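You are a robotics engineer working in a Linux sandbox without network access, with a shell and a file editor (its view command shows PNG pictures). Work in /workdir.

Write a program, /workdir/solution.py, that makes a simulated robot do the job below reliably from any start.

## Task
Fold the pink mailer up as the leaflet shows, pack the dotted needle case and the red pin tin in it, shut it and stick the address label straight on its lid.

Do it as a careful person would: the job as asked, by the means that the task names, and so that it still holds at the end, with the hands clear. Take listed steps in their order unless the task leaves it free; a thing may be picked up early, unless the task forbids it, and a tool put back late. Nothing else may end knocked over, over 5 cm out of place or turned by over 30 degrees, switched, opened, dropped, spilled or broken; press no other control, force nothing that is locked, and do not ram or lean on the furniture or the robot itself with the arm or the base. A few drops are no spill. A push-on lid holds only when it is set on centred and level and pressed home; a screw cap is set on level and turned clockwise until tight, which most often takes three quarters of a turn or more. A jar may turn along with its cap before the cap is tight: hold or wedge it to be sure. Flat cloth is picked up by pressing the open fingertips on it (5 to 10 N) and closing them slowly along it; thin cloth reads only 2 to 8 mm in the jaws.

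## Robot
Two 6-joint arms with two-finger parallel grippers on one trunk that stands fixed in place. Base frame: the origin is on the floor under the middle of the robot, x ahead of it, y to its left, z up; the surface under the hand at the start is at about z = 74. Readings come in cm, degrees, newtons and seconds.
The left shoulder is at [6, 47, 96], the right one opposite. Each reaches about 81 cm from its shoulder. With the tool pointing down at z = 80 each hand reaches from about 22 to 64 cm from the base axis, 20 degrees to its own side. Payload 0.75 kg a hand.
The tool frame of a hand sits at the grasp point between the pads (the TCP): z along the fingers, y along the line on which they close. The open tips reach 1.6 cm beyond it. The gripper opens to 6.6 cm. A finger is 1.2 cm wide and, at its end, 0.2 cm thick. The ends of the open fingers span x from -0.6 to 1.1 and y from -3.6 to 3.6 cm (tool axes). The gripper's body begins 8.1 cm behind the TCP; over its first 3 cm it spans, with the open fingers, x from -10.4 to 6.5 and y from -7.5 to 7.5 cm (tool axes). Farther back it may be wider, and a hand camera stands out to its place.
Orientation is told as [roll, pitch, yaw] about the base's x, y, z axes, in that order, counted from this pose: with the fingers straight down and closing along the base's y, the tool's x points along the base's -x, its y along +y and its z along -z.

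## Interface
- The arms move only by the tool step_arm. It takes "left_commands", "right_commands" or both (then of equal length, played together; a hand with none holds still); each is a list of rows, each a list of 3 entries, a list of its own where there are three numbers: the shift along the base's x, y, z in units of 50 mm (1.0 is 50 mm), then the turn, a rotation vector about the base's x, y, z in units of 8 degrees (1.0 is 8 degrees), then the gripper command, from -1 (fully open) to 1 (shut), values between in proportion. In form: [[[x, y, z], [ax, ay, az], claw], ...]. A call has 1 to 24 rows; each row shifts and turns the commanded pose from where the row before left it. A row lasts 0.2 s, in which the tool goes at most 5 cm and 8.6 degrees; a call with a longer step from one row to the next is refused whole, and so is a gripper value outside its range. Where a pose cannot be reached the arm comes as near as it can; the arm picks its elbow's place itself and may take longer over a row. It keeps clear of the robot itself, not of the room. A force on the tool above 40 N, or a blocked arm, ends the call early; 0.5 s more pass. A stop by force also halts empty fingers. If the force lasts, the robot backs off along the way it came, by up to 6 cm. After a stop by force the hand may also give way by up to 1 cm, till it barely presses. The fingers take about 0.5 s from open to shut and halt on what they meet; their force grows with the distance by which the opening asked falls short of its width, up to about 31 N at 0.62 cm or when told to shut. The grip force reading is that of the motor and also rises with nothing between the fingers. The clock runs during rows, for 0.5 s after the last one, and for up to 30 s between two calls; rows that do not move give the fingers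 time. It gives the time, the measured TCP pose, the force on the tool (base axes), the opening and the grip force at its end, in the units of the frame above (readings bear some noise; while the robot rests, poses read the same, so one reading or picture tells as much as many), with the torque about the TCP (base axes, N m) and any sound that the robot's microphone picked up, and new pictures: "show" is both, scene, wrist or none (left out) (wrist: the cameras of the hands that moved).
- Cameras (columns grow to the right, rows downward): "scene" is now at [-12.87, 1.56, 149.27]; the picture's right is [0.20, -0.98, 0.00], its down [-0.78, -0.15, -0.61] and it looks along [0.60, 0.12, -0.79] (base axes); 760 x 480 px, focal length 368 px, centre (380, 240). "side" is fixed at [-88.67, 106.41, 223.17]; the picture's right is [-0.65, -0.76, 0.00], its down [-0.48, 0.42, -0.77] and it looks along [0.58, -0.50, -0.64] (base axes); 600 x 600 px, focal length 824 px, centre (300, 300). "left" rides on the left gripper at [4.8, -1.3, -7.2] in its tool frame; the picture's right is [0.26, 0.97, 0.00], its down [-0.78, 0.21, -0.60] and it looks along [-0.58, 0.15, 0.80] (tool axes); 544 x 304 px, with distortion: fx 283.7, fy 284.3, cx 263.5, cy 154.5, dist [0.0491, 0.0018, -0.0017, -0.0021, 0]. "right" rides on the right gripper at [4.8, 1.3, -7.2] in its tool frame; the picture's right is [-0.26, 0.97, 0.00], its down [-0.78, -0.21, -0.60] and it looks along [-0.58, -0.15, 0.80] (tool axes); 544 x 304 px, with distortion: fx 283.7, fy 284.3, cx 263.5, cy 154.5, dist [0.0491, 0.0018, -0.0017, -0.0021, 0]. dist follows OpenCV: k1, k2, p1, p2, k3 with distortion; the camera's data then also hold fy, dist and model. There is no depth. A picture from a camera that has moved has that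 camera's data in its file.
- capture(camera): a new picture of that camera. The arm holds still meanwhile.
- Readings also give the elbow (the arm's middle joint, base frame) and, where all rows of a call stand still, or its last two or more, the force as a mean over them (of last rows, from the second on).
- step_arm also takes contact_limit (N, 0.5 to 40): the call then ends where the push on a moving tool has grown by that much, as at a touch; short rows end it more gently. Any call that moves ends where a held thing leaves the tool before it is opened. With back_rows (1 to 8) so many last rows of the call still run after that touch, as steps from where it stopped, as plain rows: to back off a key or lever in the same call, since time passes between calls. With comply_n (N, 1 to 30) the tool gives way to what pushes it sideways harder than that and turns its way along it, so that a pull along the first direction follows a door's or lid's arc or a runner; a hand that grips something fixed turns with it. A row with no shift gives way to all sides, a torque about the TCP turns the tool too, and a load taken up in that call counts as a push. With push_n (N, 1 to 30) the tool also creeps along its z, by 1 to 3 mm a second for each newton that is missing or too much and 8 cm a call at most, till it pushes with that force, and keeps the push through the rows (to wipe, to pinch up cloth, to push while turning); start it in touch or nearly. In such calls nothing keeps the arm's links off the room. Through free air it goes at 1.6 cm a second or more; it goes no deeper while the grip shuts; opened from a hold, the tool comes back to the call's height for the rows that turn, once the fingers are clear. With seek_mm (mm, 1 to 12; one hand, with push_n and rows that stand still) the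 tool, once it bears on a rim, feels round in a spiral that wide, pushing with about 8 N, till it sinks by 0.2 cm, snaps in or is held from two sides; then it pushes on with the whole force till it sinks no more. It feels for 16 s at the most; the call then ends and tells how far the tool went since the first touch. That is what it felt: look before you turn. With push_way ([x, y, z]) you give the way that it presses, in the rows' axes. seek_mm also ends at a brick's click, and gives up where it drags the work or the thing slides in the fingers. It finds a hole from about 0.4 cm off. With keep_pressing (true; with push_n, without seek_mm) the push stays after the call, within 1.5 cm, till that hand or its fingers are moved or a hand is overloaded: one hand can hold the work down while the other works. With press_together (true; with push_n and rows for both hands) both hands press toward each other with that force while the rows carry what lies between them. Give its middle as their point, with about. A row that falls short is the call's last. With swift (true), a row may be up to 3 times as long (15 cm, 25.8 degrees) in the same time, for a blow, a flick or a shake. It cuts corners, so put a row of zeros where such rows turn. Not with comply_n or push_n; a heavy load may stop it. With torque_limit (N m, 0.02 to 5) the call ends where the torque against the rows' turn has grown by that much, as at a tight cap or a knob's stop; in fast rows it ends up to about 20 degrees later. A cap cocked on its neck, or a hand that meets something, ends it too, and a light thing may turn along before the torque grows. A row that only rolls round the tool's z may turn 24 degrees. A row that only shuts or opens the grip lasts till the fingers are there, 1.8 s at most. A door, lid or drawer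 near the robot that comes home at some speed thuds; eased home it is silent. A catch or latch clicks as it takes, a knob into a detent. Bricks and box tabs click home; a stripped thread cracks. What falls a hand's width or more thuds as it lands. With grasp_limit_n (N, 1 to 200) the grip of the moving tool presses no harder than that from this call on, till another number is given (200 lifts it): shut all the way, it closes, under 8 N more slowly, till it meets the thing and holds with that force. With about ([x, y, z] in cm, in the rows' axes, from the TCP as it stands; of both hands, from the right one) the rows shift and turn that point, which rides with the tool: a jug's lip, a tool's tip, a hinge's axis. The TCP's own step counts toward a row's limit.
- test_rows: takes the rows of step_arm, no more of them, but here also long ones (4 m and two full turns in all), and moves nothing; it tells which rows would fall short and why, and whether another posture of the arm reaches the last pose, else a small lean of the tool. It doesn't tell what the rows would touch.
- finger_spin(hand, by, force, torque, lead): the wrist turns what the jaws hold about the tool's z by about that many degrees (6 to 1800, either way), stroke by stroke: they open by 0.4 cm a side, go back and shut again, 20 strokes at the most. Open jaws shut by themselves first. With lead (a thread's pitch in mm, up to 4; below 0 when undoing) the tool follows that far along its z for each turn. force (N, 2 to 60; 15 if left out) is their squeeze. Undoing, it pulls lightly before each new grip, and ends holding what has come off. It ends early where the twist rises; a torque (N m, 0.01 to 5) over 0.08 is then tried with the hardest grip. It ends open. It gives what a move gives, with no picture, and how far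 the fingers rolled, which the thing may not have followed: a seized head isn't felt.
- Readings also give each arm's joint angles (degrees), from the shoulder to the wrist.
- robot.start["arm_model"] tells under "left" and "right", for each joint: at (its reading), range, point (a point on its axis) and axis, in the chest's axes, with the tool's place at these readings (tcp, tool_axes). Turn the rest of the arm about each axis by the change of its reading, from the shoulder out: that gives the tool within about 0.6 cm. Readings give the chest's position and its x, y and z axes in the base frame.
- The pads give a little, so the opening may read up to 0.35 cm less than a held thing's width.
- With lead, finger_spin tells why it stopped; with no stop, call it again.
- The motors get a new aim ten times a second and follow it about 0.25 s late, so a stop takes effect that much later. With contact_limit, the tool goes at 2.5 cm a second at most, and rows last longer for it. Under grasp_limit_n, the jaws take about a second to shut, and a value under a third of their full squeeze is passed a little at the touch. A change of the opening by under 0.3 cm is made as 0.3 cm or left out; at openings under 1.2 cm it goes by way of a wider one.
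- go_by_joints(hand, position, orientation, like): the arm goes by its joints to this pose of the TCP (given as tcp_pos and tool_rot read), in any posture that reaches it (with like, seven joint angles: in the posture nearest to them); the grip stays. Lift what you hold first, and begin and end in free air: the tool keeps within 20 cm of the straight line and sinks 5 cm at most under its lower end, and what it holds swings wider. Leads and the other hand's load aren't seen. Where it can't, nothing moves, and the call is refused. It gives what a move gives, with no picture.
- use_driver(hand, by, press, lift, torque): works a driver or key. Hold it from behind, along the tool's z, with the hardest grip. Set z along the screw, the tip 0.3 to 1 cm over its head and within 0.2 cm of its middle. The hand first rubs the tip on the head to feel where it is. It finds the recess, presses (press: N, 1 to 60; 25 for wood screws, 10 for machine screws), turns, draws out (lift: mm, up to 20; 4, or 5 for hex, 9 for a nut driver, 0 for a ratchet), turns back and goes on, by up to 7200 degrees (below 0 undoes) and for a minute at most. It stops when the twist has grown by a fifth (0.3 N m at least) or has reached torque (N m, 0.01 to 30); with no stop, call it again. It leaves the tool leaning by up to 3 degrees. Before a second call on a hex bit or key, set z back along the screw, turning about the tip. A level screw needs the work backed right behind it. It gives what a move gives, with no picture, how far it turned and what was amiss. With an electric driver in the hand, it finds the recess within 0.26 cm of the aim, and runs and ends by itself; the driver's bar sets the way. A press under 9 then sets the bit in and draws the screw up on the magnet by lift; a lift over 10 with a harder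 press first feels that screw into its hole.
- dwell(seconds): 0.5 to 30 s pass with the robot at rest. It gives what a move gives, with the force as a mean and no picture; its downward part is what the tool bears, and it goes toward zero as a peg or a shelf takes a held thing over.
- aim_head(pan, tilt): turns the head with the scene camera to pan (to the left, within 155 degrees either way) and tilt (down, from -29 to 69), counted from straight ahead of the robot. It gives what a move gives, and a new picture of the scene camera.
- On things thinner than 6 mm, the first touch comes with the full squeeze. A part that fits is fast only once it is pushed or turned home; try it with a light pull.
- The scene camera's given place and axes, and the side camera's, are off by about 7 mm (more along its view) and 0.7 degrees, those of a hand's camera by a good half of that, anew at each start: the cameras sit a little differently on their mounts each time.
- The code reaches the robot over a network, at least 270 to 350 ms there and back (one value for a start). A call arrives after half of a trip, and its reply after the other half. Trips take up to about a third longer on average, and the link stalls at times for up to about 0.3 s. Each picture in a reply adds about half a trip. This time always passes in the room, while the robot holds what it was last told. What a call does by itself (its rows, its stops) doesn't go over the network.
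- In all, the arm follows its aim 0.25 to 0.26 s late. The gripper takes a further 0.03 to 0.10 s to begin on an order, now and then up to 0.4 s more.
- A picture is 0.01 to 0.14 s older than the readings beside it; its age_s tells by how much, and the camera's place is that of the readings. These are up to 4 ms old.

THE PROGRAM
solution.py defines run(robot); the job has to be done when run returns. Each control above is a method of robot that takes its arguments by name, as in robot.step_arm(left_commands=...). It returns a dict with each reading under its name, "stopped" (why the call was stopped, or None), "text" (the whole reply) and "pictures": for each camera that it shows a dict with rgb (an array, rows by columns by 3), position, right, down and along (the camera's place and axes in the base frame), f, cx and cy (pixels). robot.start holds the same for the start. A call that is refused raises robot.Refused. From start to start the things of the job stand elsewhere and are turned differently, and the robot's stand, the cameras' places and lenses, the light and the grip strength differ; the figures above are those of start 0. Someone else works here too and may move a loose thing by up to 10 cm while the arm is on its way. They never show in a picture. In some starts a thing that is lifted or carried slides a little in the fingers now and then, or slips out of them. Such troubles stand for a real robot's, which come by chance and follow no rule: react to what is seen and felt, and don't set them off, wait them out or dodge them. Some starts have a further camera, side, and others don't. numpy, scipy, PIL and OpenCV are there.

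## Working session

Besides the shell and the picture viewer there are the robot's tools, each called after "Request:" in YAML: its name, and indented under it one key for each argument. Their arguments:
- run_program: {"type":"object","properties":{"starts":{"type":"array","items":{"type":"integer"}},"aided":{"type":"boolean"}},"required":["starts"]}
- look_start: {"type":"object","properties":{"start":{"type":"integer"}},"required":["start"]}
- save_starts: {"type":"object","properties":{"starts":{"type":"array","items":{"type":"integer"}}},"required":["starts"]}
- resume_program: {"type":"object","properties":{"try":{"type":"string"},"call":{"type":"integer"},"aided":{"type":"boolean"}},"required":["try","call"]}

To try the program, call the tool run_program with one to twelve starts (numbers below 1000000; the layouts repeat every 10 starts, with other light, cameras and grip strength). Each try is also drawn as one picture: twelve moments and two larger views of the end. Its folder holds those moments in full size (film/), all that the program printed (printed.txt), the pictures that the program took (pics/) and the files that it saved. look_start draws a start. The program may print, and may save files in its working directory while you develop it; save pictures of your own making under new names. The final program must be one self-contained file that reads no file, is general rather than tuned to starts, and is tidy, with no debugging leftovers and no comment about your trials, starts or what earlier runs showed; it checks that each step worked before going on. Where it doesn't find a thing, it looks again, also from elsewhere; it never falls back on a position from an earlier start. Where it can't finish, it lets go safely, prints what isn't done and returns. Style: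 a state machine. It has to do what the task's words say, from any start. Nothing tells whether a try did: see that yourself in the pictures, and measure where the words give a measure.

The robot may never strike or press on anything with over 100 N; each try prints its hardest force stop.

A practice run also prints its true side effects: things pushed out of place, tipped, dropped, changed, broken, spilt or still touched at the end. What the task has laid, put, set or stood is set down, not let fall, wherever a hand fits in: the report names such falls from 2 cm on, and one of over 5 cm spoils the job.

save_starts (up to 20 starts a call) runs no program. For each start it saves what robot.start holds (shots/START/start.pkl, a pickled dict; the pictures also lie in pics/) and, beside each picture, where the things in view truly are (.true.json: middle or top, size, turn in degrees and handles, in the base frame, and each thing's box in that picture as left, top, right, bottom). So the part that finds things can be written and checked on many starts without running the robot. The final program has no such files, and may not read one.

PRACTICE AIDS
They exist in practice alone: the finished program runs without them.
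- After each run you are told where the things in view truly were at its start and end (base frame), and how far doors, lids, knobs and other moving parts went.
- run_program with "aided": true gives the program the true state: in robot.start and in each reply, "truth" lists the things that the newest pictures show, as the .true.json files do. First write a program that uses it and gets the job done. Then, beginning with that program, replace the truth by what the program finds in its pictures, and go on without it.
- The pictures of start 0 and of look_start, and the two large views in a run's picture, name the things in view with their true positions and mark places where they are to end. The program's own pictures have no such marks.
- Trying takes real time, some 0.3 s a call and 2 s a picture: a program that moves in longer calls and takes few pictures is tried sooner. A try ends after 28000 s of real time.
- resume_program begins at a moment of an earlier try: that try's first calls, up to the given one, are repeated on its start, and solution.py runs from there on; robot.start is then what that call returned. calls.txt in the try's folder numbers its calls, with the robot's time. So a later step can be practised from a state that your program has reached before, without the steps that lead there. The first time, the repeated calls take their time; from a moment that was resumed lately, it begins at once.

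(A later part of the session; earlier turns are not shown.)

```bash
cd /workdir; cat dev/fold.py
```

```text
# ----------------------------------------------------------------- folding

def rest_angle(bend):
    """Where a crease comes to rest after it has been bent this far."""
    return 0.55 * max(bend - 8, 0)


def across(R, way):
    """The line on which the jaws close, pointing the same way as `way`."""
    return R[:, 1] * np.sign(R[:, 1] @ way)


def outward(box, name):
    """The way in which a flap points while the mailer lies flat."""
    return box.way(*PANELS[name][2], 0)


def free_edge(box, name, aside):
    """A point on the outer face of a flap's free edge, and the way in which the flap points."""
    _, _, out, outline = PANELS[name]
    u, v = np.multiply(out, np.dot(outline, out).max()) + aside * np.abs(out[::-1])
    return box.at(u, v, -SKIN, name), box.frames[name][0] @ vec(*out, 0)


def stance(box, s, out, ahead, roll):
    """Tool axes for a hand that leans out to side s and towards the front; at roll 0 its camera is on the lid's side."""
    return leaning(box.way(s * np.tan(np.radians(out)), -np.tan(np.radians(ahead)), 1),
                   box.way(-s * sin(roll), cos(roll), 0))


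def spring(box, name, rest, stiffness, radius):
    """The force with which a flap must be pushed at this distance from its crease."""
    angle = box.angle[name]
    return stiffness * max(angle - max(rest, rest_angle(angle)), 0) / radius * box.frames[name][0][:, 2]


def under_edge(box, name, aside, R, width, out, bite=1.4):
    """Where the hand is when the pad of its outer finger bears a raised flap."""
    edge, way = free_edge(box, name, aside)
    pad = -R[:, 2]
    if way @ out < pad @ out:
        pad = way
    bite = min(bite, (edge[2] - box.place[2] - 0.25) / max(pad[2], 0.01)) if way @ out > 0 else bite
    return edge - bite * pad - across(R, out) * width / 2


class Folder(Base):
    def hand(self, s):
        """The arm on the side of the mailer where u has this sign."""
        return self.right if s > 0 else self.left

    def room(self, arm, tip, R, width=GAPE):
        """How freely a hand stands at a pose: 1 is enough."""
        return min(ease(arm, tip, R) / 5, clearance(hull(tip, R, width), self.blocks), 1.5)

    def look_pose(self, s):
        box = self.box
        return box.at(18 * s, -2, 12), stance(box, s, 14, 6, 90)

    def look(self, expected=(), shift=0.7, twist=3):
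        """Draws both hands back and measures the mailer; `expected` is {crease: (angle, doubt)}."""
        for name, (angle, doubt) in dict(expected).items():
            self.belief.assume(CREASE[name], angle, doubt)
        self.belief.loosen(shift, twist)
        self.travel({self.hand(s): self.look_pose(s) for s in (-1, 1)}, OPEN, show="wrist", grasp_limit_n=200)
        shares = [self.belief.observe(self.view(arm.name), 40 if shift > 1 else 0) for arm in self.arms]
        self.report("look", np.round(shares, 2))
        return max(shares) > 0.55

    def approach(self, poses, grips, back=7):
        """Takes hands to {arm: (tip, R)}, the last stretch along their fingers."""
        paths = {arm: arm.swing_to(tip - back * R[:, 2], R) for arm, (tip, R) in poses.items()}
        longest = max(map(len, paths.values()))
        for arm, (tip, R) in poses.items():
            paths[arm][0].grip = grips[arm]
            paths[arm] += [Way()] * (longest - len(paths[arm])) + [Way(tip - 1.5 * R[:, 2], rows=3), Way(tip, rows=3)]
        return self.move(paths, step=4.5, swing=8)

    def press(self, arm, force=17):
        """Holds the mailer down with the fingertips that stand on it."""
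        return self.go(arm, Way(push=-force * Z, rows=2))

    def leave(self, *arms, back=8):
        """Draws hands back along their fingers."""
        return self.move({arm: [Way(push=np.zeros(3), rows=2), Way(arm.aimed[0] - back * arm.aimed[1][:, 2])]
                          for arm in arms})

    def lift_plan(self, arm, name, aside):
        """The best upright stance and inward tilt for lifting a flat flap, after their score."""
        edge, out = free_edge(self.box, name, aside)[0], outward(self.box, name)
        along, options = np.cross(Z, out), []
        for slant in (0, 0.18, -0.18, 0.36, -0.36):
            for camera in (along, -along):
                R = leaning(Z + slant * along, camera)
                first = self.room(arm, edge - 2.4 * out, turn(7 * along) @ R)
                for tilt in (42, 34, 26):
                    tilted = turn(-tilt * along) @ R
                    free = min(first, self.room(arm, edge - 6.5 * out + 3 * across(tilted, out), tilted), 1)
                    options.append((4 * free + tilt / 42 - 0.6 * abs(slant)
                                    - 0.001 * np.linalg.norm(rotvec(R @ arm.aimed[1].T)), R, tilt))
                    if free >= min(first, 1):
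                        break
        return max(options, key=lambda option: option[0])

    def lift_edge(self, arm, name, aside):
        """Clamps a flat flap between one fingertip at its edge and one pressed on the card, and tips it up."""
        _, upright, tilt = self.lift_plan(arm, name, aside)
        edge, out = free_edge(self.box, name, aside)[0], outward(self.box, name)
        along, push = np.cross(Z, out), -19 * Z - 3 * out
        self.report("  lift", name, tilt, round(upright[:, 2] @ along, 2))

        def posed(finger, side, lean, width, **more):
            R = turn(lean * along) @ upright
            return Way(finger - side * across(R, out) * width / 2, R, **more)

        start = posed(edge + 0.6 * out + 0.6 * Z, 1, 5.5, GAPE)
        self.approach({arm: (start.tip, start.R)}, {arm: OPEN}, 5)
        self.go(arm, Way(rows=5), Way(start.tip - 1.3 * out, rows=10), Way(rows=1), free=False,
                push_n=3, push_way=[0, 0, -1])
        tip, R = arm.pose()
        finger = tip + across(R, out) * GAPE / 2
        self.belief.state[POSE[:2]] += min((finger - edge) @ out, 0) * out[:2]
        finger = edge - 0.7 * out + (finger - edge)[2] * Z
        arm.goal = arm.solve(posed(finger, 1, 5.5, GAPE).tip, start.R, arm.goal)[0]
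        arm.told = arm.goal + arm.lead
        steps = [(3.4, GAPE), (2.4, 6.28), (1.3, 5.96)] if name == "front" else [(3.9, GAPE), (2.9, 6.28), (1.9, 5.96), (0.9, 5.64)]
        self.go(arm, *[posed(finger + 0.115 * max(2.4 - lean, 0) * Z - (GAPE - width) / 4 * out, 1, lean, width,
                             grip=jaws(width), push=push, rows=4) for lean, width in steps], free=False)
        self.grip(arm, SHUT, 6)
        clamped, (tip, R) = arm.width, arm.aimed
        anchor = tip - across(R, out) * clamped / 2
        for leans in (np.linspace(steps[-1][0], -16, 7), np.linspace(-16, -tilt, 7)):
            self.go(arm, *[posed(anchor, -1, lean, clamped - 0.6 * sin(lean) ** 2, push=push, rows=2)
                           for lean in leans[1:]], free=False)
            self.report("   tilt", round(leans[-1]), round(clamped, 2), arm.width, arm.force)
            held = arm.width > clamped - 1.0
            if not held:
                break
        tip, R = arm.aimed
        self.go(arm, Way(grip=OPEN, push=np.zeros(3), rows=4), Way(tip + out + 3.5 * Z, turn(0.4 * tilt * along) @ R),
                grasp_limit_n=200)
        self.belief.assume(CREASE[name], rest_angle((1.35 if "ear" in name[0] else 1.0) * tilt) if held else 4, 6)
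        self.belief.loosen(0.3, 1)
        return held

    def take_plan(self, name, aside):
        """A stance in which the left hand can take a raised flap, and where the right one holds the mailer down."""
        box, arm, holder = self.box, self.left, self.right
        edge, out = free_edge(box, name, aside)[0], outward(box, name)
        poses = [(edge - 2.4 * out, leaning(Z + 0.2 * out + slant * box.v, camera))
                 for slant in (0, 0.15, -0.15, 0.3, -0.3) for camera in (-box.v, box.v)]
        tip, R = max(poses, key=lambda pose: min(self.room(arm, *pose), 1) - abs(pose[1][:, 2] @ box.v)
                     - 0.002 * abs(arm.posture(*pose)[0][5] - 50))
        body, options = np.vstack([hull(tip, R), hull(tip - 2 * out + 2 * Z, R, 1)]), []
        for u, v in ((5, aside), (7, aside), (7, aside / 2), (5, 0), (1, aside)):
            for lean in (-out, -Y, unit(-Y - out)):
                for camera in (out, box.v, -box.v):
                    hold = box.at(u, v, SKIN), leaning(Z + 0.47 * lean, camera)
                    options.append((min(gap(body, hull(*hold, 0)), 3) + 2 * min(self.room(holder, *hold, 0), 1)
                                    - 0.05 * abs(v - aside) - 0.02 * u, hold))
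        return R, max(options, key=lambda option: option[0])[1]

    def take_flap(self, name, aside):
        """Takes a raised flap between the left hand's jaws, turning it nearly upright."""
        box, arm, out = self.box, self.left, outward(self.box, name)
        R, hold = self.take_plan(name, aside)
        ways = []
        for k, width in zip(np.linspace(0, 1, 6), (4.5, 4.5, 3.5, 2.5, 1.7, 1.2)):
            angle = box.angle[name] + k * (76 - box.angle[name])
            bent = box.bent({name: angle} if "ear" in name[0] else {name: angle - 36 * k, ("rim", -1): 12 * k, ("outer", -1): 24 * k})
            ways.append(Way(under_edge(bent, name, aside, R, width, out, 2.2) - 0.15 * out, R, jaws(width), rows=3))
        self.approach({arm: (ways[0].tip + 1.1 * out, R), self.right: hold}, {arm: jaws(4.5), self.right: SHUT}, 5)
        self.press(self.right)
        self.go(arm, *ways, free=False)
        self.grip(arm, SHUT)
        self.leave(self.right, back=12)
        self.report("  take", arm.width)
        return 0.1 < arm.width < 0.7

    def drag(self, arm, stops):
        """Slides the mailer, held by one hand, through these (place, yaw)."""
        box, (tip, R) = self.box, arm.aimed
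        held, yaw, ways = box.local(tip), box.yaw, [Way(tip + 0.4 * Z, rows=2)]
        for place, yaw in stops:
            there = Mailer(place, yaw, list(box.angle.values()))
            ways.append(Way(there.at(*held) + 0.4 * Z, there.R @ box.R.T @ R))
        done = self.go(arm, *ways, Way(ways[-1].tip - 0.4 * Z, rows=3), step=1.2, swing=4)
        self.belief.state[POSE] = *stops[-1][0], yaw
        return done

    def bend_front(self, target):
        """Pushes the raised front wall over, so far that it springs back to upright."""
        box, arm, holder, ways = self.box, self.right, self.left, []
        rest = box.angle["front"]
        for angle in np.linspace(rest, target, 14):
            bent = box.bent({"front": angle})
            R = stance(box, 1, 8, np.interp(angle, (25, 110), (7, 25)), 90)
            width = np.interp(angle, (60, 130), (GAPE, 4.5))
            ways.append(Way(under_edge(bent, "front", 3.2, R, width, -box.v), R, jaws(width),
                            spring(bent, "front", rest, 0.67, 4.6) + 1.5 * box.v * (angle < 70), rows=2))
        hold = box.at(-4.5, 3.2, SKIN), stance(box, -1, 33, -8, 90)
        self.approach({arm: (ways[0].tip - 1.0 * box.v, ways[0].R), holder: hold}, {arm: ways[0].grip, holder: SHUT}, 6)
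        self.press(holder)
        for part in (ways[:4], ways[4:8], ways[8:11], ways[11:] + [Way(rows=6)]):
            self.go(arm, *part, free=False)
            self.report("   front", box.local(arm.tip) - box.local(arm.aimed[0]), arm.force)
        back = [way for way in ways[::-1] if way.tip @ box.v > under_edge(box.bent({"front": 72}), "front", 3.2, way.R, 6, -box.v) @ box.v]
        self.go(arm, *[Way(way.tip, way.R, way.grip) for way in back[1::2] + back[-1:]], Way(back[-1].tip - 0.5 * box.v + 5 * Z))
        self.leave(holder)

    @staticmethod
    def ear_pinch(box):
        """The pose in which the fingers lie along the left back ear, slanted towards the lid."""
        R = box.frames["back ear", -1][0]
        return box.at(-9.9, 8.0, 0, ("back ear", -1)), leaning(R @ vec(-cos(36), sin(36), 0), R[:, 1])

    def bend_back(self, target):
        """Pinches the left back ear and rolls the back wall over the base, which the board holds flat."""
        box, arm, ear, ways = self.box, self.left, ("back ear", -1), []
        for angle in np.linspace(box.angle["back"], target, 15):
            bent = box.bent({"back": angle, ear: np.interp(angle, (0, 20, 90, 160), (50, 40, 0, -30)),
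                             "lid": min(0, 1.7 * (152 - angle))})
            ways.append(Way(*self.ear_pinch(bent), push=-np.interp(angle, (60, 150), (0, 9)) * Z, rows=2))
        self.approach({arm: (ways[0].tip, ways[0].R)}, {arm: jaws(3.2)}, 5)
        self.grip(arm, SHUT)
        self.report("  pinch", arm.width)
        if not 0.1 < arm.width < 0.7:
            self.leave(arm)
            return
        for part in (ways[1:8], ways[8:12], ways[12:13], ways[13:14], ways[14:] + [Way(rows=5)]):
            done = self.go(arm, *part)
            self.report("   roll", arm.tip - arm.aimed[0], rotvec(arm.pose()[1] @ arm.aimed[1].T), arm.force, arm.width)
            if not done:
                break
        self.go(arm, *ways[ways.index(part[0]) - 1:6:-1])
        self.grip(arm, jaws(3.5))
        self.leave(arm, back=6)

    def hold_base(self, s):
        """Where the other hand holds the base down while side s is folded."""
        box = self.box
        return box.at(-4.4 * s, -0.5, SKIN), stance(box, -s, 12, 10, 0)

    def ear_ways(self, ear, target):
        """A fingertip's path round an ear's hinge, from behind the ear to the target angle."""
        box, (kind, s), ways = self.box, ear, []
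        t, rest = (1 if kind == "back ear" else -1), box.angle[ear]
        stances = np.array(((41, -22, -110), (38, 13, -58), (33, 17, -30)) if t > 0 else ((14, 4, 0), (16, 4, 0), (28, -12, 0)))
        for angle in np.linspace(rest - 17, target, 12):
            bent = box.bent({ear: angle})
            R = stance(box, s, *[np.interp(angle, (0, 70, 145), column) for column in stances.T])
            ways.append(Way(bent.at(11.5 * s, 6.65 * t, -SKIN - 0.45, ear), R,
                            push=spring(bent, ear, rest, 0.2, 3.5), rows=2))
            ways[-1].angle = angle
        return ways

    def bend_ears(self, s, ears, target=145):
        """Pushes ears of one side far into the box, so that they spring back to square."""
        arm, holder = self.hand(s), self.hand(-s)
        for k, ear in enumerate(ears):
            ways = self.ear_ways(ear, target)
            poses = {arm: (ways[0].tip, ways[0].R), **({} if k else {holder: self.hold_base(s)})}
            self.approach(poses, {arm: SHUT, holder: SHUT}, 8)
            if not k:
                self.press(holder)
            for part in (ways[1:7], ways[7:] + [Way(rows=2)]):
                self.go(arm, *part, free=False)
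                self.report("   ear", self.box.local(arm.tip) - self.box.local(arm.aimed[0]), arm.force)
            back = [Way(way.tip, way.R) for way in ways[-2::-1] if way.angle > 50]
            self.go(arm, *back, Way(back[-1].tip - 7 * back[-1].R[:, 2]))
            self.belief.assume(CREASE[ear], rest_angle(target), 10)
        self.leave(holder, back=9)

    @staticmethod
    def side_shape(box, s, outer, elbow):
        return box.bent({("outer", s): outer, ("rim", s): elbow / 2, ("inner", s): elbow / 2})

    def raise_side(self, s):
        """Pushes a side flap up from the board until it stands by itself."""
        box, arm, flap, out = self.box, self.hand(s), ("inner", s), s * self.box.u
        start, ways = box.angle[flap] + box.angle["rim", s], []
        for k in np.linspace(0, 1, 10):
            outer = box.angle["outer", s] * (1 - k) + 84 * k ** 1.2
            bent = box.bent({("outer", s): outer, ("rim", s): box.angle["rim", s] * (1 - k) + 16 * k,
                             flap: box.angle[flap] * (1 - k) + 26 * k})
            R = stance(box, s, np.interp(k, (0.2, 0.7), (8, 22)), 10, 0)
            width = np.interp(k, (0.4, 1), (GAPE, 4.5))
            ways.append(Way(under_edge(bent, flap, 0, R, width, out, 1.6), R, jaws(width),
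                            (1 + k) * bent.frames[flap][0][:, 2] - out * (1 - k), rows=2))
        holder = self.hand(-s)
        self.approach({arm: (ways[0].tip + 1.0 * out, ways[0].R), holder: self.hold_base(s)}, {arm: OPEN, holder: SHUT}, 8)
        self.press(holder)
        for part in (ways[:4], ways[4:]):
            self.go(arm, *part, free=False)
            self.report("   raise", box.local(arm.tip) - box.local(arm.aimed[0]), arm.force)
        self.go(arm, *[Way(way.tip, way.R, way.grip) for way in ways[-2:4:-1]], Way(ways[5].tip + 0.5 * out + 4.5 * Z))
        for name, angle in ((("outer", s), 42), (("rim", s), 5), (flap, 17)):
            self.belief.assume(CREASE[name], angle, 5)

    def roll_side(self, s):
        """Rolls a standing side flap over the ears with one finger, the other backing the wall, and squeezes it home."""
        box, arm, holder, flap, out, ways = self.box, self.hand(s), self.hand(-s), ("inner", s), s * self.box.u, []
        first = box.angle["outer", s], box.angle["rim", s] + box.angle[flap]
        for outer, elbow, lean, slack, force in (
                (first[0] - 9, first[1], 25, None, 0), (first[0], first[1], 25, None, 0.5), (60, 32, 25, None, 1.2),
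                (76, 40, 25, None, 1.8), (90, 50, 25, None, 2.4), (92, 70, 25, 1.4, 3), (92, 90, 25, 0.5, 3.5),
                (91, 110, 22, 0.1, 3), (90, 130, 17, 0, 2), (90, 155, 8, 0, 1), (90, 174, 0, 0, 0)):
            bent, R = self.side_shape(box, s, outer, elbow), stance(box, s, lean, 10, 0)
            finger = bent.at(s * (INNER_U + 3.3), 0, -SKIN - 0.15, flap)
            width = 6.0 if slack is None else min((HALF_U + SKIN + slack - box.local(finger)[0] * s) / cos(lean), GAPE)
            ways.append(Way(finger + across(R, out) * width / 2, R, jaws(width), force * bent.frames[flap][0][:, 2], rows=3))
        self.go(arm, Way(ways[0].tip + 5 * Z, ways[0].R, ways[0].grip), Way(ways[0].tip, rows=3))
        for part in (ways[1:5], ways[5:7], ways[7:9]):
            self.go(arm, *part, free=False, show="scene")
            self.report("   over", box.local(arm.tip) - box.local(arm.aimed[0]), arm.force, arm.width)
        self.leave(holder, back=6)
        self.go(holder, Way(holder.aimed[0] - 9 * out + 3 * Z))
        self.go(arm, *ways[9:], free=False, grasp_limit_n=12)
        self.report("   over", box.local(arm.tip) - box.local(arm.aimed[0]), arm.force, arm.width)
        self.grip(arm, SHUT, 12)
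        self.report("   squeezed", arm.width)
        self.go(arm, Way(push=-6 * Z, rows=4), free=False, show="both")
        self.report("   pressed", arm.width, arm.force)
        self.go(arm, Way(grip=jaws(3), push=np.zeros(3), rows=4), grasp_limit_n=200)
        self.leave(arm, back=7)
```

```bash
cd /workdir; cat dev/geo.py dev/arm.py
```

```text
import re

import cv2
import numpy as np
from scipy import ndimage
from scipy.optimize import least_squares

HANDS = ("left", "right")
X, Y, Z = np.eye(3)
DOWN = np.diag([-1.0, 1.0, -1.0])       # tool axes at roll = pitch = yaw = 0
TIP = np.array([0.3, 0.0, 1.6])         # middle of the fingertips in the tool frame, cm
GAPE = 6.6                              # widest opening of the jaws, cm
OPEN, SHUT = -1.0, 1.0


# ---------------------------------------------------------------- geometry

def vec(*parts):
    return np.array(parts, float)


def unit(v):
    return np.asarray(v, float) / np.linalg.norm(v)


def turn(rotvec):
    """Rotation matrix of a rotation vector in degrees."""
    return cv2.Rodrigues(np.radians(np.asarray(rotvec, float)))[0]


def rotvec(R):
    """Rotation vector, in degrees, of a rotation matrix."""
    w = vec(R[2, 1] - R[1, 2], R[0, 2] - R[2, 0], R[1, 0] - R[0, 1]) / 2
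    s, c = np.linalg.norm(w), (np.trace(R) - 1) / 2
    if s < 1e-6:
        return np.degrees(w if c > 0 else cv2.Rodrigues(R)[0].ravel())
    return np.degrees(w / s * np.arctan2(s, c))


def from_rpy(rpy):
    return turn(Z * rpy[2]) @ turn(Y * rpy[1]) @ turn(X * rpy[0]) @ DOWN


def to_rpy(R):
    M = R @ DOWN.T
    return np.degrees([np.arctan2(M[2, 1], M[2, 2]), -np.arcsin(M[2, 0]), np.arctan2(M[1, 0], M[0, 0])])


def aim(z, x):
    """Tool axes with the fingers along z and the hand camera on the side of x."""
    z = unit(z)
    x = unit(x - z * (x @ z))
    return np.column_stack([x, np.cross(z, x), z])


def orthonormal(M):
    U, _, Vt = np.linalg.svd(np.asarray(M, float))
    return U @ Vt


def wrap(angle):
    return (angle + 180) % 360 - 180


def sin(angle):
    return np.sin(np.radians(angle))


def cos(angle):
    return np.cos(np.radians(angle))


def jaws(width):
    """Gripper command for an opening in cm."""
    return float(np.clip(1 - 2 * width / GAPE, -1, 1))


# -------------------------------------------------------------------- arms

JOINTS = [0, 1, 3, 4, 5, 6]                             # the joints that move
PLAY = vec(0.14, 0.78, 0.43, 0.2, 0.2, 0.16)            # lag by friction, degrees
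STIFFNESS = vec(1.2, 4.6, 4.0, 0.8, 1.5, 0.2)           # N m per degree


class Arm:
    """One arm: its kinematics, its last reading and what it has been told.

    Poses are those of the point between the fingertips. The joints truly
    stand at their readings plus `offset`, which the hand camera measures.
    """

    def __init__(self, name, start):
        model, chest = start["arm_model"][name], vec(*start["chest position"])
        self.name = name
        self.side = 1 if name == "left" else -1
        self.zero = np.array(model["at"])[JOINTS]
        self.limits = np.array(model["range"])[JOINTS]
        self.points = np.array(model["point"])[JOINTS] + chest
        self.axes = np.array([unit(a) for a in np.array(model["axis"])[JOINTS]])
        self.home_R = orthonormal(np.array(model["tool_axes"]).T)
        self.home_tip = model["tcp"] + chest + self.home_R @ TIP
        self.offset = np.zeros(6)
        self.read(start)
        self.grip = jaws(self.width)
        self.goal, self.told, self.lead = self.q.copy(), self.q.copy(), np.zeros(6)
        self.push, self.trust = np.zeros(3), 0.0

    def forward(self, q):
        """Fingertip place, tool axes and Jacobian (per degree) at these angles."""
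        R, t, points, axes = np.eye(3), np.zeros(3), [], []
        for point, axis, angle in zip(self.points, self.axes, q - self.zero):
            points.append(R @ point + t)
            axes.append(R @ axis)
            Q = turn(axis * angle)
            t, R = t + R @ (point - Q @ point), R @ Q
        tip, axes = R @ self.home_tip + t, np.array(axes)
        return tip, R @ self.home_R, np.vstack([np.radians(np.cross(axes, tip - points).T), axes.T])

    def inverse(self, tip, R, q):
        """Angles near q for a pose, and by how much they miss it."""
        for _ in range(40):
            at, axes, J = self.forward(q)
            miss = np.r_[tip - at, rotvec(R @ axes.T)]
            if np.abs(miss).max() < 3e-3:
                break
            step = np.linalg.solve(J.T @ J + 1e-4 * np.eye(6), J.T @ miss)
            q = np.clip(q + step * min(1, 15 / np.abs(step).max()), *self.limits.T)
        return q, np.abs(miss).max()

    def read(self, reply):
        R = from_rpy(reply[self.name + "_tool_rot"])
        tip = reply[self.name + "_tcp_pos"] + R @ TIP
        self.q = self.inverse(tip, R, np.array(reply[self.name + "_joint angles"])[JOINTS])[0]
        self.force = vec(*reply[self.name + "_force"])
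        self.width = reply[self.name + "_gripper_width"]

    def pose(self, q=None):
        return self.forward((self.q if q is None else q) + self.offset)[:2]

    @property
    def tip(self):
        return self.pose()[0]

    @property
    def aimed(self):
        return self.pose(self.goal)

    def solve(self, tip, R, near):
        q, miss = self.inverse(tip, R, near + self.offset)
        return q - self.offset, miss

    def posture(self, tip, R):
        """Angles for a pose with the elbow up and the wrist least twisted, and their miss."""
        waist = self.side * np.degrees(np.arctan2(self.points[0][1] - tip[1], tip[0] - self.points[0][0]))
        found = [self.solve(tip, R, vec(waist, 35, 80, 0, 70, roll)) for roll in (-110, 0, 110)]
        return min(found, key=lambda option: option[1] + 1e-4 * np.abs(option[0][3:]).sum())

    def swing_to(self, tip, R):
        """Waypoints on a straight line to a pose, the wrist turning the way that its joints allow."""
        start, q = self.aimed[0], self.posture(tip, R)[0]
        parts = int(np.ceil(np.abs(q - self.goal).max() / 30 + 1e-6))
        return [Way(start + (tip - start) * k / parts, self.pose(self.goal + (q - self.goal) * k / parts)[1])
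                for k in range(1, parts + 1)]

    def tcp(self, q):
        tip, R, _ = self.forward(q)
        return tip - R @ TIP, R

    def bracing(self, q, push):
        """Joint offsets with which the tool exerts this force."""
        return np.degrees(self.forward(q)[2][:3].T @ push) / 100 / STIFFNESS


class Way:
    """A waypoint; what is left out stays. `push`, a force to exert there, ends when the hand moves on."""

    def __init__(self, tip=None, R=None, grip=None, push=None, rows=1):
        self.tip, self.R, self.grip, self.push, self.rows = tip, R, grip, push, rows


class Body:
    """Plays waypoints on both arms, leading each joint by its friction lag."""

    def __init__(self, robot):
        self.robot = robot
        self.left, self.right = self.arms = [Arm(name, robot.start) for name in HANDS]
        self.reply = robot.start

    def other(self, arm):
        return self.right if arm is self.left else self.left

    def note(self, reply):
        self.reply = reply
        for arm in self.arms:
            arm.read(reply)
        return reply

    @staticmethod
    def spread(paths, step, swing):
        """Cuts lists of waypoints into rows that run together."""
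        rows = {arm: [] for arm in paths}
        last = {arm: (*arm.aimed, arm.grip, arm.push) for arm in paths}
        longest = max(len(ways) for ways in paths.values())
        for ways in zip(*(ways + [Way()] * (longest - len(ways)) for ways in paths.values())):
            legs, count = {}, 1
            for arm, way in zip(paths, ways):
                tip, R, grip, push = last[arm]
                last[arm] = (tip if way.tip is None else way.tip, R if way.R is None else way.R,
                             grip if way.grip is None else way.grip,
                             push * (way.tip is None) if way.push is None else way.push)
                push = push * (way.tip is None or way.push is not None)
                legs[arm] = tip, last[arm][0] - tip, R, rotvec(last[arm][1] @ R.T), push
                count = max(count, way.rows, np.linalg.norm(legs[arm][1]) / step, np.linalg.norm(legs[arm][3]) / swing)
            count = int(np.ceil(count - 0.01))
            for arm, (tip, shift, R, twist, push) in legs.items():
                rows[arm] += [(tip + shift * k, turn(twist * k) @ R, last[arm][2], push + (last[arm][3] - push) * k)
                              for k in np.arange(1, count + 1) / count]
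        return rows

    def move(self, paths, step=3.0, swing=6.0, free=True, leading=20, **options):
        """Runs {arm: [Way, ...]}; False where the robot stopped short."""
        plans = {}
        for arm, rows in self.spread(paths, step, swing).items():
            goal, lead, plans[arm] = arm.goal, arm.lead, []
            braced = goal + arm.bracing(goal, arm.push)
            for tip, R, grip, push in rows:
                goal, before = arm.solve(tip, R, goal)[0], braced
                braced = goal + arm.bracing(goal, push)
                lead = np.clip(lead + leading * (braced - before), -PLAY, PLAY)
                plans[arm].append((braced + lead, grip, goal, lead, push))
        plans = self.limit_steps(plans)
        count = len(next(iter(plans.values())))
        for first in range(0, count, 24):
            if not self.send({arm: plan[first:first + 24] for arm, plan in plans.items()}, options):
                return False
        for arm in paths if free else ():
            if not arm.push.any():
                arm.told = arm.told + (1 - arm.trust) * (arm.q - arm.goal)
                arm.trust = 0.6
        return True

    @staticmethod
    def limit_steps(plans):
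        """Splits rows that the leads have made longer than a row may be."""
        split = {arm: [] for arm in plans}
        for entries in zip(*plans.values()):
            before = {arm: split[arm][-1][0] if split[arm] else arm.told for arm in plans}
            parts = 1
            for arm, entry in zip(plans, entries):
                (p0, R0), (p1, R1) = arm.tcp(before[arm]), arm.tcp(entry[0])
                parts = max(parts, np.linalg.norm(p1 - p0) / 4.7, np.linalg.norm(rotvec(R1 @ R0.T)) / 8.2)
            parts = int(np.ceil(parts))
            for arm, (told, *rest) in zip(plans, entries):
                split[arm] += [(before[arm] + (told - before[arm]) * k / parts, *rest) for k in range(1, parts + 1)]
        return split

    def send(self, plans, options):
        commands, poses = {}, {}
        for arm, plan in plans.items():
            poses[arm] = [arm.tcp(q) for q in [arm.told] + [entry[0] for entry in plan]]
            commands[arm.name + "_commands"] = [
                [((p1 - p0) / 5).tolist(), (rotvec(R1 @ R0.T) / 8).tolist(), float(entry[1])]
                for (p0, R0), (p1, R1), entry in zip(poses[arm], poses[arm][1:], plan)]
        reply = self.note(self.robot.step_arm(**commands, **options))
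        short = reply["stopped"] or "out of reach" in reply["text"]
        row = re.search(r"in row (\d+).*row's line", reply["stopped"] or "")
        for arm, plan in plans.items():
            k = min(int(row.group(1)), len(plan)) if row else len(plan)
            arm.told, arm.grip, arm.goal, arm.lead, arm.push = plan[k - 1]
            if row:
                (p0, _), (p1, R) = poses[arm][k - 1:k + 1]
                way = (p1 - p0) / max(np.linalg.norm(p1 - p0), 1e-6)
                p1 = p1 + way * ((arm.tcp(arm.q)[0] - p1) @ way)
                arm.told = arm.inverse(p1 + R @ TIP, R, arm.q)[0]
            elif short:
                arm.told = arm.q.copy()
            if short:
                arm.goal, arm.lead, arm.push = arm.q.copy(), np.clip(arm.told - arm.q, -PLAY, PLAY), np.zeros(3)
            if short or "push_n" in options:
                arm.trust = 0.0
        for arm in self.arms if short else ():
            if arm not in plans:
                arm.goal, arm.told, arm.lead, arm.push = arm.q.copy(), arm.q.copy(), np.zeros(6), np.zeros(3)
        return not short

    def grip(self, arm, grip, limit=None):
        """Works the jaws alone and waits for them."""
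        options = {} if limit is None else {"grasp_limit_n": limit}
        arm.grip = grip
        self.note(self.robot.step_arm(**{arm.name + "_commands": [[[0, 0, 0], [0, 0, 0], grip]]}, **options))

    def go(self, arm, *ways, **options):
        return self.move({arm: list(ways)}, **options)

    def touch(self, arm, shift, limit=4.0):
        """Moves slowly until the hand meets something; True if it did."""
        return not self.go(arm, Way(arm.aimed[0] + shift), step=0.3, free=False, leading=0, contact_limit=limit)
```

```bash
cd /workdir; cat dev/room.py dev/model.py dev/base.py dev/dbg.py dev/e23.py
```

```text
# --------------------------------------------------------------- clearance

def hull(tip, R, width=GAPE):
    """Points on a hand that stands at this pose."""
    points = [(x, side * (width / 2 + 0.2 * back), back) for side in (-1, 1) for back in range(0, 10, 2)
              for x in (-0.6 - 0.35 * back, 0.6 + 0.15 * back)]
    points += [(x, y, back) for x in (-3, 2.3) for y in np.linspace(-7.5, 7.5, 9) for back in (9.7, 12)]
    points += [(x, y, back) for y in (-2.3, 0, 2.3) for x, back in (
        (4, 8.3), (6.2, 8.3), (6.2, 10.3), (-6, 13), (-8.7, 11.5), (-10.6, 12.3), (-9.7, 14.5), (-6, 15.5))]
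    points += [(x, y, back) for x in (-3, 3) for y in (-3, 3) for back in range(14, 27, 3)]
    return tip + (np.array(points) * (1, 1, -1)) @ R.T


def gap(points, others):
    return float(np.sqrt(((points[:, None] - others) ** 2).sum(-1).min()))


def ease(arm, tip, R):
    """Degrees by which a pose keeps the joints off their ends and the wrist off straight."""
    q, miss = arm.posture(tip, R)
    return float(min(np.abs(q[:, None] - arm.limits).min(), abs(q[4])) - 20 * miss)


def clearance(points, blocks):
    """Least distance of these points from boxes given as (low corner, high corner)."""
    return min(float(np.linalg.norm(np.maximum(np.maximum(low - points, points - high), 0), axis=1).min())
               for low, high in blocks)

# ------------------------------------------------------------------ mailer
# Card coordinates, cm: u along the base's long side, v towards the lid.

SKIN = 0.14                             # half the card's thickness
HALF_U, HALF_V = 8.3, 5.15              # the base, from its middle to the creases
WALL, EAR_U, EAR, LID, TUCK = 5.46, 7.95, 4.72, 9.88, 4.82
RIM_U, INNER_U, FLAP_U, WING_U, WING = 13.85, 14.52, 19.69, 7.25, 4.49


def blank_panels():
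    """name: (parent, a point of the crease, the way out from it, outline)."""
    def whole(half):
        return half + [(-u, v) for u, v in half[::-1]]

    def strip(u0, v0, u1, v1):
        return [(u0, -v0), (u1, -v1), (u1, v1), (u0, v0)]

    panels = {
        "base": (None, (0, 0), (0, 1), whole([(8.3, -5.15), (8.3, 5.15)])),
        "front": ("base", (0, -5.15), (0, -1), whole([(7.95, -5.15), (7.95, -10.6), (1.15, -10.6), (0.6, -9.65)])),
        "back": ("base", (0, 5.15), (0, 1), whole([(7.95, 5.15), (7.95, 10.62)])),
        "lid": ("back", (0, 10.62), (0, 1), whole([(7.25, 10.62), (7.25, 20.5)])),
        "tuck": ("lid", (0, 20.5), (0, 1), whole([(6.72, 20.5), (6.7, 23.58), (6.03, 24.75), (4.9, 25.32)])),
    }
    ear = [(7.95, 5.42), (12.67, 5.42), (12.68, 8.8), (10.17, 10.27), (7.95, 10.4)]
    wing = [(7.25, 10.75), (9.03, 11.47), (10.52, 13.04), (11.73, 15.0), (11.74, 18.27), (7.25, 19.85)]
    for s in (1, -1):
        for kind, parent, u, outline in (
                ("outer", "base", HALF_U, strip(HALF_U, 5.3, RIM_U, 5.3)),
                ("rim", ("outer", s), RIM_U, strip(RIM_U, 4.9, INNER_U, 4.87)),
                ("inner", ("rim", s), INNER_U, strip(INNER_U, 4.87, FLAP_U, 4.58)),
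                ("front ear", "front", EAR_U, [(u, -v) for u, v in ear]),
                ("back ear", "back", EAR_U, ear),
                ("wing", "lid", WING_U, wing)):
            panels[kind, s] = (parent, (s * u, 0), (s, 0), [(s * a, b) for a, b in outline])
    return panels


PANELS = blank_panels()
NAMES = list(PANELS)
CREASES = NAMES[1:]


def inside_outline(outline, point):
    return cv2.pointPolygonTest(np.float32(outline), (float(point[0]), float(point[1])), False) > 0


def edge_samples():
    """Points along all panel edges: panel, place, outward normal, and if it is a cut."""
    rows = []
    for k, name in enumerate(NAMES):
        outline = np.array(PANELS[name][3], float)
        kin = [p[3] for other, p in PANELS.items() if name == p[0] or other == PANELS[name][0]]
        for a, b in zip(outline, np.roll(outline, -1, axis=0)):
            length = np.linalg.norm(b - a)
            normal = vec(b[1] - a[1], a[0] - b[0]) / length
            normal *= -1 if inside_outline(outline, (a + b) / 2 + 0.05 * normal) else 1
            for along in np.linspace(0.3, length - 0.3, int(length / 0.45)) if length > 1 else ():
                point = a + (b - a) * along / length
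                rows.append((k, *point, 0, *normal, 0, not any(inside_outline(o, point + 0.05 * normal) for o in kin)))
    rows = np.array(rows, float)
    return rows[:, 0].astype(int), rows[:, 1:4], rows[:, 4:7], rows[:, 7] > 0


def panel_chart():
    """Which panel lies at each point of the flat blank, 20 cells to the cm."""
    chart = np.full((760, 840), -1, np.int16)
    for k, name in enumerate(NAMES):
        cv2.fillPoly(chart, [np.round((np.array(PANELS[name][3]) + (21, 12)) * 20).astype(np.int32)], k)
    return chart


EDGE_PANEL, EDGE_POINT, EDGE_NORMAL, EDGE_CUT = edge_samples()
CHART = panel_chart()


class Mailer:
    """The mailer in one shape: place and yaw of its base, and its crease angles."""

    def __init__(self, place, yaw, angles):
        self.place, self.yaw, self.angle = np.array(place, float), float(yaw), dict(zip(CREASES, angles))
        self.R = turn(Z * yaw)
        self.u, self.v = self.R[:, 0], self.R[:, 1]
        self.frames, self.hinges, self.chains = {"base": (self.R, self.place)}, {}, {"base": []}
        for name in CREASES:
            parent, point, out, _ = PANELS[name]
            (R, t), point, axis = self.frames[parent], vec(*point, 0), np.cross(vec(*out, 0), Z)
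            Q = turn(axis * self.angle[name])
            self.frames[name] = R @ Q, t + R @ (point - Q @ point)
            self.hinges[name] = R @ point + t, R @ axis
            self.chains[name] = self.chains[parent] + [name]

    def bent(self, angles):
        return Mailer(self.place, self.yaw, [angles.get(name, self.angle[name]) for name in CREASES])

    def at(self, u, v, z=0.0, panel="base"):
        """Where a point given in card coordinates is."""
        R, t = self.frames[panel]
        return R @ vec(u, v, z) + t

    def way(self, u, v, z):
        """A direction given in the base's axes."""
        return self.R @ vec(u, v, z)

    def local(self, point):
        return (point - self.place) @ self.R

    def edges(self):
        """Edge samples in the room: place, outward normal, normal of the face."""
        R = np.array([self.frames[name][0] for name in NAMES])[EDGE_PANEL]
        t = np.array([self.frames[name][1] for name in NAMES])[EDGE_PANEL]
        return np.einsum("nij,nj->ni", R, EDGE_POINT) + t, np.einsum("nij,nj->ni", R, EDGE_NORMAL), R[:, :, 2]

    def cast(self, origin, rays):
        """How far along each ray the first panel lies (inf for none), and which it is."""
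        depth, panel = np.full(rays.shape[:-1], np.inf), np.full(rays.shape[:-1], -1)
        for k, name in enumerate(NAMES):
            R, t = self.frames[name]
            start, way = (origin - t) @ R, rays @ R
            far = (np.copysign(SKIN, start[2]) - start[2]) / np.where(np.abs(way[..., 2]) < 1e-6, 1e-6, way[..., 2])
            column = np.clip((start[0] + far * way[..., 0] + 21) * 20 + 0.5, 0, 839).astype(int)
            row = np.clip((start[1] + far * way[..., 1] + 12) * 20 + 0.5, 0, 759).astype(int)
            hit = (CHART[row, column] == k) & (far > 0) & (far < depth)
            depth[hit], panel[hit] = far[hit], k
        return depth, panel

# --------------------------------------------------------------------- job

class Failed(Exception):
    """A step did not work and cannot be mended."""


def leaning(up, x):
    """Tool axes for a hand that stands along `up` from its fingertips."""
    return aim(-np.asarray(up, float), x)


def gaze(arm, target, R, distance):
    """Where the fingertips go for the hand camera to have the target between them."""
    return target - distance * R @ vec(-0.45, 0.13 * arm.side, 0.88)


class Base(Body):
    def __init__(self, robot):
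        super().__init__(robot)
        self.belief = Belief(self.arms)
        self.blocks = [(vec(-30, -70, 70), vec(18, 70, 83.3))]

    @property
    def box(self):
        return self.belief.box

    def report(self, *words):
        pass

    def view(self, name):
        """The newest picture of a camera, taken now if the last move gave none."""
        picture = self.reply.get("pictures", {}).get(name)
        if picture is None:
            picture = self.robot.capture(camera=name)["pictures"][name]
        view = View(name, picture, {arm.name: arm for arm in self.arms}.get(name))
        view.correct(self.belief.state)
        return view

    def rest_pose(self, arm):
        return vec(33, 27 * arm.side, 97), leaning(Z, -X)

    def travel(self, poses, grip=None, **options):
        """Takes hands to {arm: (tip, R)} on straight lines and lets them settle."""
        paths = {arm: arm.swing_to(*pose) + [Way(rows=1)] for arm, pose in poses.items()}
        for ways in paths.values():
            ways[0].grip = grip
        return self.move(paths, step=4.5, swing=8, **options)

    def survey(self):
        self.travel({arm: self.rest_pose(arm) for arm in self.arms}, OPEN)
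        self.note(self.robot.aim_head(pan=0, tilt=52))
        print("head", self.belief.search(self.view("scene")), self.belief.state[POSE])

    def calibrate(self):
        place = self.box.place
        for lean, x, out in ((vec(0, 0.5, 1), -X, 4), (vec(-0.1, 0.1, 1), Y, 13), (vec(0.1, 0.2, 1), X, 11),
                             (vec(0.35, 0.6, 1), Y, 6), (vec(-0.3, -0.1, 1), -X, 12)):
            poses = {}
            for arm in self.arms:
                mirror = vec(1, arm.side, 1)
                R = leaning(lean * mirror, x * mirror)
                tip = gaze(arm, place + (2, out * arm.side, 0), R, 14)
                poses[arm] = vec(tip[0], arm.side * max(arm.side * tip[1], 12 + arm.side * place[1]), max(tip[2], 86)), R
            self.travel(poses, show="wrist")
            for arm in self.arms:
                share = self.belief.observe(self.view(arm.name), 60)
                self.report(arm.name, round(share, 2))
ARM_MODEL={'left': {'at': [42.39, 14.3, 0.0, 82.33, 0.0, 84.36, 42.16], 'range': [[-175.0, 175.0], [-104.0, 70.0], [0.0, 0.0], [2.0, 178.0], [-175.0, 175.0], [-105.0, 126.0], [-175.0, 175.0]], 'point': [[6.0, 47.0, -4.8], [6.0, 47.0, 0.0], [6.0, 47.0, 0.0], [15.73, 38.11, 27.6], [30.41, 24.72, 25.29], [37.74, 18.02, 24.14], [37.61, 18.15, 13.66]], 'axis': [[0.0, 0.0, -1.0], [0.6742, 0.7386, 0.0], [0.0, 0.0, 0.0], [0.6742, 0.7386, 0.0], [-0.7336, 0.6697, 0.1155], [0.6742, 0.7386, 0.0], [0.0128, -0.0117, 0.9999]], 'slides': [False, False, False, False, False, False, False], 'tcp': [37.49, 18.26, 4.16], 'tool_axes': [[-0.9999, 0.0032, 0.0121], [0.0033, 0.9999, 0.0116], [-0.012, 0.0117, -0.9999]]}, 'right': {'at': [51.75, 15.18, 0.0, 77.61, 0.17, 88.13, 51.47], 'range': [[-175.0, 175.0], [-104.0, 70.0], [0.0, 0.0], [2.0, 178.0], [-175.0, 175.0],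 [-105.0, 126.0], [-175.0, 175.0]], 'point': [[6.0, -47.0, -4.81], [6.0, -47.0, 0.0], [6.0, -47.0, 0.0], [14.42, -36.32, 27.39], [26.79, -20.63, 26.42], [32.97, -12.79, 25.93], [32.84, -12.9, 15.46]], 'axis': [[0.0, 0.0, 1.0], [-0.7853, 0.6191, 0.0], [0.0, 0.0, 0.0], [-0.7853, 0.6191, 0.0], [0.6184, 0.7844, -0.0487], [-0.7852, 0.6192, 0.003], [-0.0123, -0.0108, -0.9999]], 'slides': [False, False, False, False, False, False, False], 'tcp': [32.73, -13.0, 5.96], 'tool_axes': [[-0.9999, -0.0038, 0.0116], [-0.004, 0.9999, -0.0107], [-0.0115, -0.0108, -0.9999]]}}
import time,pickle
np.set_printoptions(precision=2,suppress=True,linewidth=200)
LOG=[];T={}
KNOWN={'t','taken','chest position','chest axes','head pan, tilt'}|{h+'_'+k for h in HANDS for k in ['tcp_pos','tool_rot','force','wrist_torque','gripper_width','gripper_force','joint angles','elbow']}
class Spy:
    def __init__(s,r): s.r=r; s.start=dict(r.start); print('model' if 'arm_model' in s.start else 'nomodel',end=' '); s.start.setdefault('arm_model',ARM_MODEL); s.Refused=r.Refused; s.log('start',r.start,{})
    def log(s,n,r,k):
        T['now']=set()
        for t in r.get('truth') or []: T[t['name']]=t; T['now'].add(t['name'])
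        LOG.append({a:(v if a!='pictures' else {c:{a:b for a,b in p.items() if a!='rgb'} for c,p in v.items()}) for a,v in r.items()}); LOG[-1].update(real=time.time(),call=n,args=k)
        for l in r['text'].split('\n'):
            if l.split(':')[0] in KNOWN or any(w in l for w in('joints allow','mean force','still pressing','changed by as much','stops so far')): continue
            print('   !',len(LOG)-1,l[:200])
        return r
    def __getattr__(s,n): return lambda **k:s.log(n,getattr(s.r,n)(**k),k)
def tstate():
    if 'pink mailer' not in T: return ''
    m=T['pink mailer']; ab=lambda n:''.join(w[0] for w in n.split()[2:]).upper()
    return f"M{m['centre']}{m['yaw']:.0f}/{m['tilt']} "+' '.join(f"{ab(n)}={T[n]['now']:.0f}" for n in sorted(T['now']) if 'now' in T[n] and abs(T[n]['now'])>1.5)
def tframe():
    m=T['pink mailer']; c=vec(*m['centre']); c[2]=74.9; y=m['yaw']
    return c,vec(cos(y),sin(y),0),vec(-sin(y),cos(y),0)
def run(robot):
    import sys,traceback
    old=sys.stdout; sys.stdout=open('out.txt','w'); t0=time.time()
    try: main(Spy(robot))
    except Exception: traceback.print_exc(file=sys.stdout)
    finally:
        print('real',round(time.time()-t0)); sys.stdout.close(); sys.stdout=old
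        pickle.dump(LOG,open('log.pkl','wb'))
class Job(Folder):
    def report(self,*w):
        print(*w, '|',tstate()) if T else print(*w)
        if w[0]=='look':
            b=self.box; print('     n',len(LOG)-1,'t',round(self.reply['t']),b.place,round(b.yaw,1),{short(n):round(a) for n,a in b.angle.items() if abs(a)>2})
def short(n): return n if isinstance(n,str) else 'LR'[n[1]>0]+''.join(w[0] for w in n[0].split())
OFFSET=[0]
def save(j,stage):
    if 'DRY' in globals(): return
    last=max(i for i,r in enumerate(LOG) if r['call']!='capture')
    extra={k:v for k,v in vars(j).items() if k not in('robot','left','right','arms','reply','belief')}
    pickle.dump(dict(t=j.reply['t'],tip=j.reply['left_tcp_pos'],stage=stage,call=last+OFFSET[0],state=j.belief.state,cover=j.belief.cover,arms=[dict(vars(a)) for a in j.arms],extra=extra),open(f'ck{stage}_{last+OFFSET[0]}.pkl','wb'))
def restore(j):
    import base64,zlib
    if 'DRY' in globals() or j.reply['t']<1: return None
    c=min(pickle.loads(zlib.decompress(base64.b64decode(CK))),key=lambda c:abs(c['t']-j.reply['t'])+np.abs(np.subtract(c['tip'],j.reply['left_tcp_pos'])).sum())
    j.belief.state,j.belief.cover=c['state'],c['cover']; vars(j).update(c['extra']); OFFSET[0]=c['call']
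    for a,v in zip(j.arms,c['arms']): vars(a).update(v)
    print('restored',c['stage'],c['call'],c['t'],j.reply['t']); return c['stage']
LAB={0:(40.8,-29.2),1:(44.5,-31.7),2:(36.1,-26.8),3:(36.9,-27),4:(36.9,-32.4),5:(47.1,-37.9),6:(36.5,-32.8),7:(40.8,-32.6),8:(41.8,-37.1),9:(46.9,-28)}
def dry_main(robot): main(robot,which(robot))
def main(robot,n=None):
    j=Job(robot); dry='DRY' in globals(); stage=restore(j)
    if stage is None:
        j.n=n=which(robot.r) if n is None else n; lx,ly=LAB[n%10]; j.blocks.append((vec(lx-1.5,ly-6,70),vec(lx+10.5,ly+6,82.4)))
        j.survey(); j.calibrate(); stage=0
    n=j.n; lx,ly=LAB[n%10]; ear=('back ear',-1)
    def place():
        for k in range(4):
            b=j.box; goal=vec(35.5 if n%10 not in(5,9) else 37,max(ly+31.5,-1 if n%10==5 else -9),b.place[2])
            name,aside=(ear,7.1) if j.lift_plan(j.left,ear,7.1)[0]>3.6 else (('inner',-1),0)
            if b.angle[name]<11 and not j.lift_edge(j.left,name,aside) and not dry: j.look(); continue
            ok=j.take_flap(name,aside) or dry; b=j.box
            if ok:
                j.travel({j.right:j.rest_pose(j.right)})
                j.drag(j.left,[(b.place+(goal-b.place)*min(1.6*k,1),b.yaw+(-90-b.yaw)*k) for k in np.linspace(0,1,6)[1:]])
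            j.grip(j.left,jaws(4.5)); j.leave(j.left); j.look({name:(37 if name==ear else 22,8),**({} if name==ear else {('outer',-1):(8,6)})},1.5,5)
            if ok and name==ear: break
    def lifts():
        for arm,name,aside in ((j.right,'front',3.2),(j.right,('inner',1),0),(j.left,('inner',-1),0)):
            for k in range(3):
                if j.box.angle[name]>11: break
                if j.lift_edge(arm,name,aside) or dry:
                    if dry: j.belief.state[CREASE[name]]=17
                    break
                j.look()
            if name!='front': j.travel({arm:j.look_pose(1 if arm is j.right else -1)})
        j.look()
    def front(): j.bend_front(168); j.look({'front':(86,10)})
    def back(): j.bend_back(162); j.look({'back':(82,10),ear:(0,10),('back ear',1):(0,3),'lid':(-3,6),'front':(j.box.angle['front'],5)},1.5,5)
    def ears(s): j.bend_ears(s,[('back ear',s),('front ear',s)]); j.look({'back':(j.box.angle['back'],4),'front':(j.box.angle['front'],4),('wing',s):(0,5)})
    def side(s):
        j.raise_side(s); j.roll_side(s); j.look({('outer',s):(90,8),('rim',s):(90,6),('inner',s):(90,8),('back ear',s):(90,2),('front ear',s):(90,2)},1.5,5); j.robot.capture(camera='scene')
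    steps=[place,lifts,front,back,lambda:ears(-1),lambda:ears(1),lambda:side(-1),lambda:side(1)]
    for k in range(stage,len(steps)):
        print('## stage',k); steps[k](); save(j,k+1)
```

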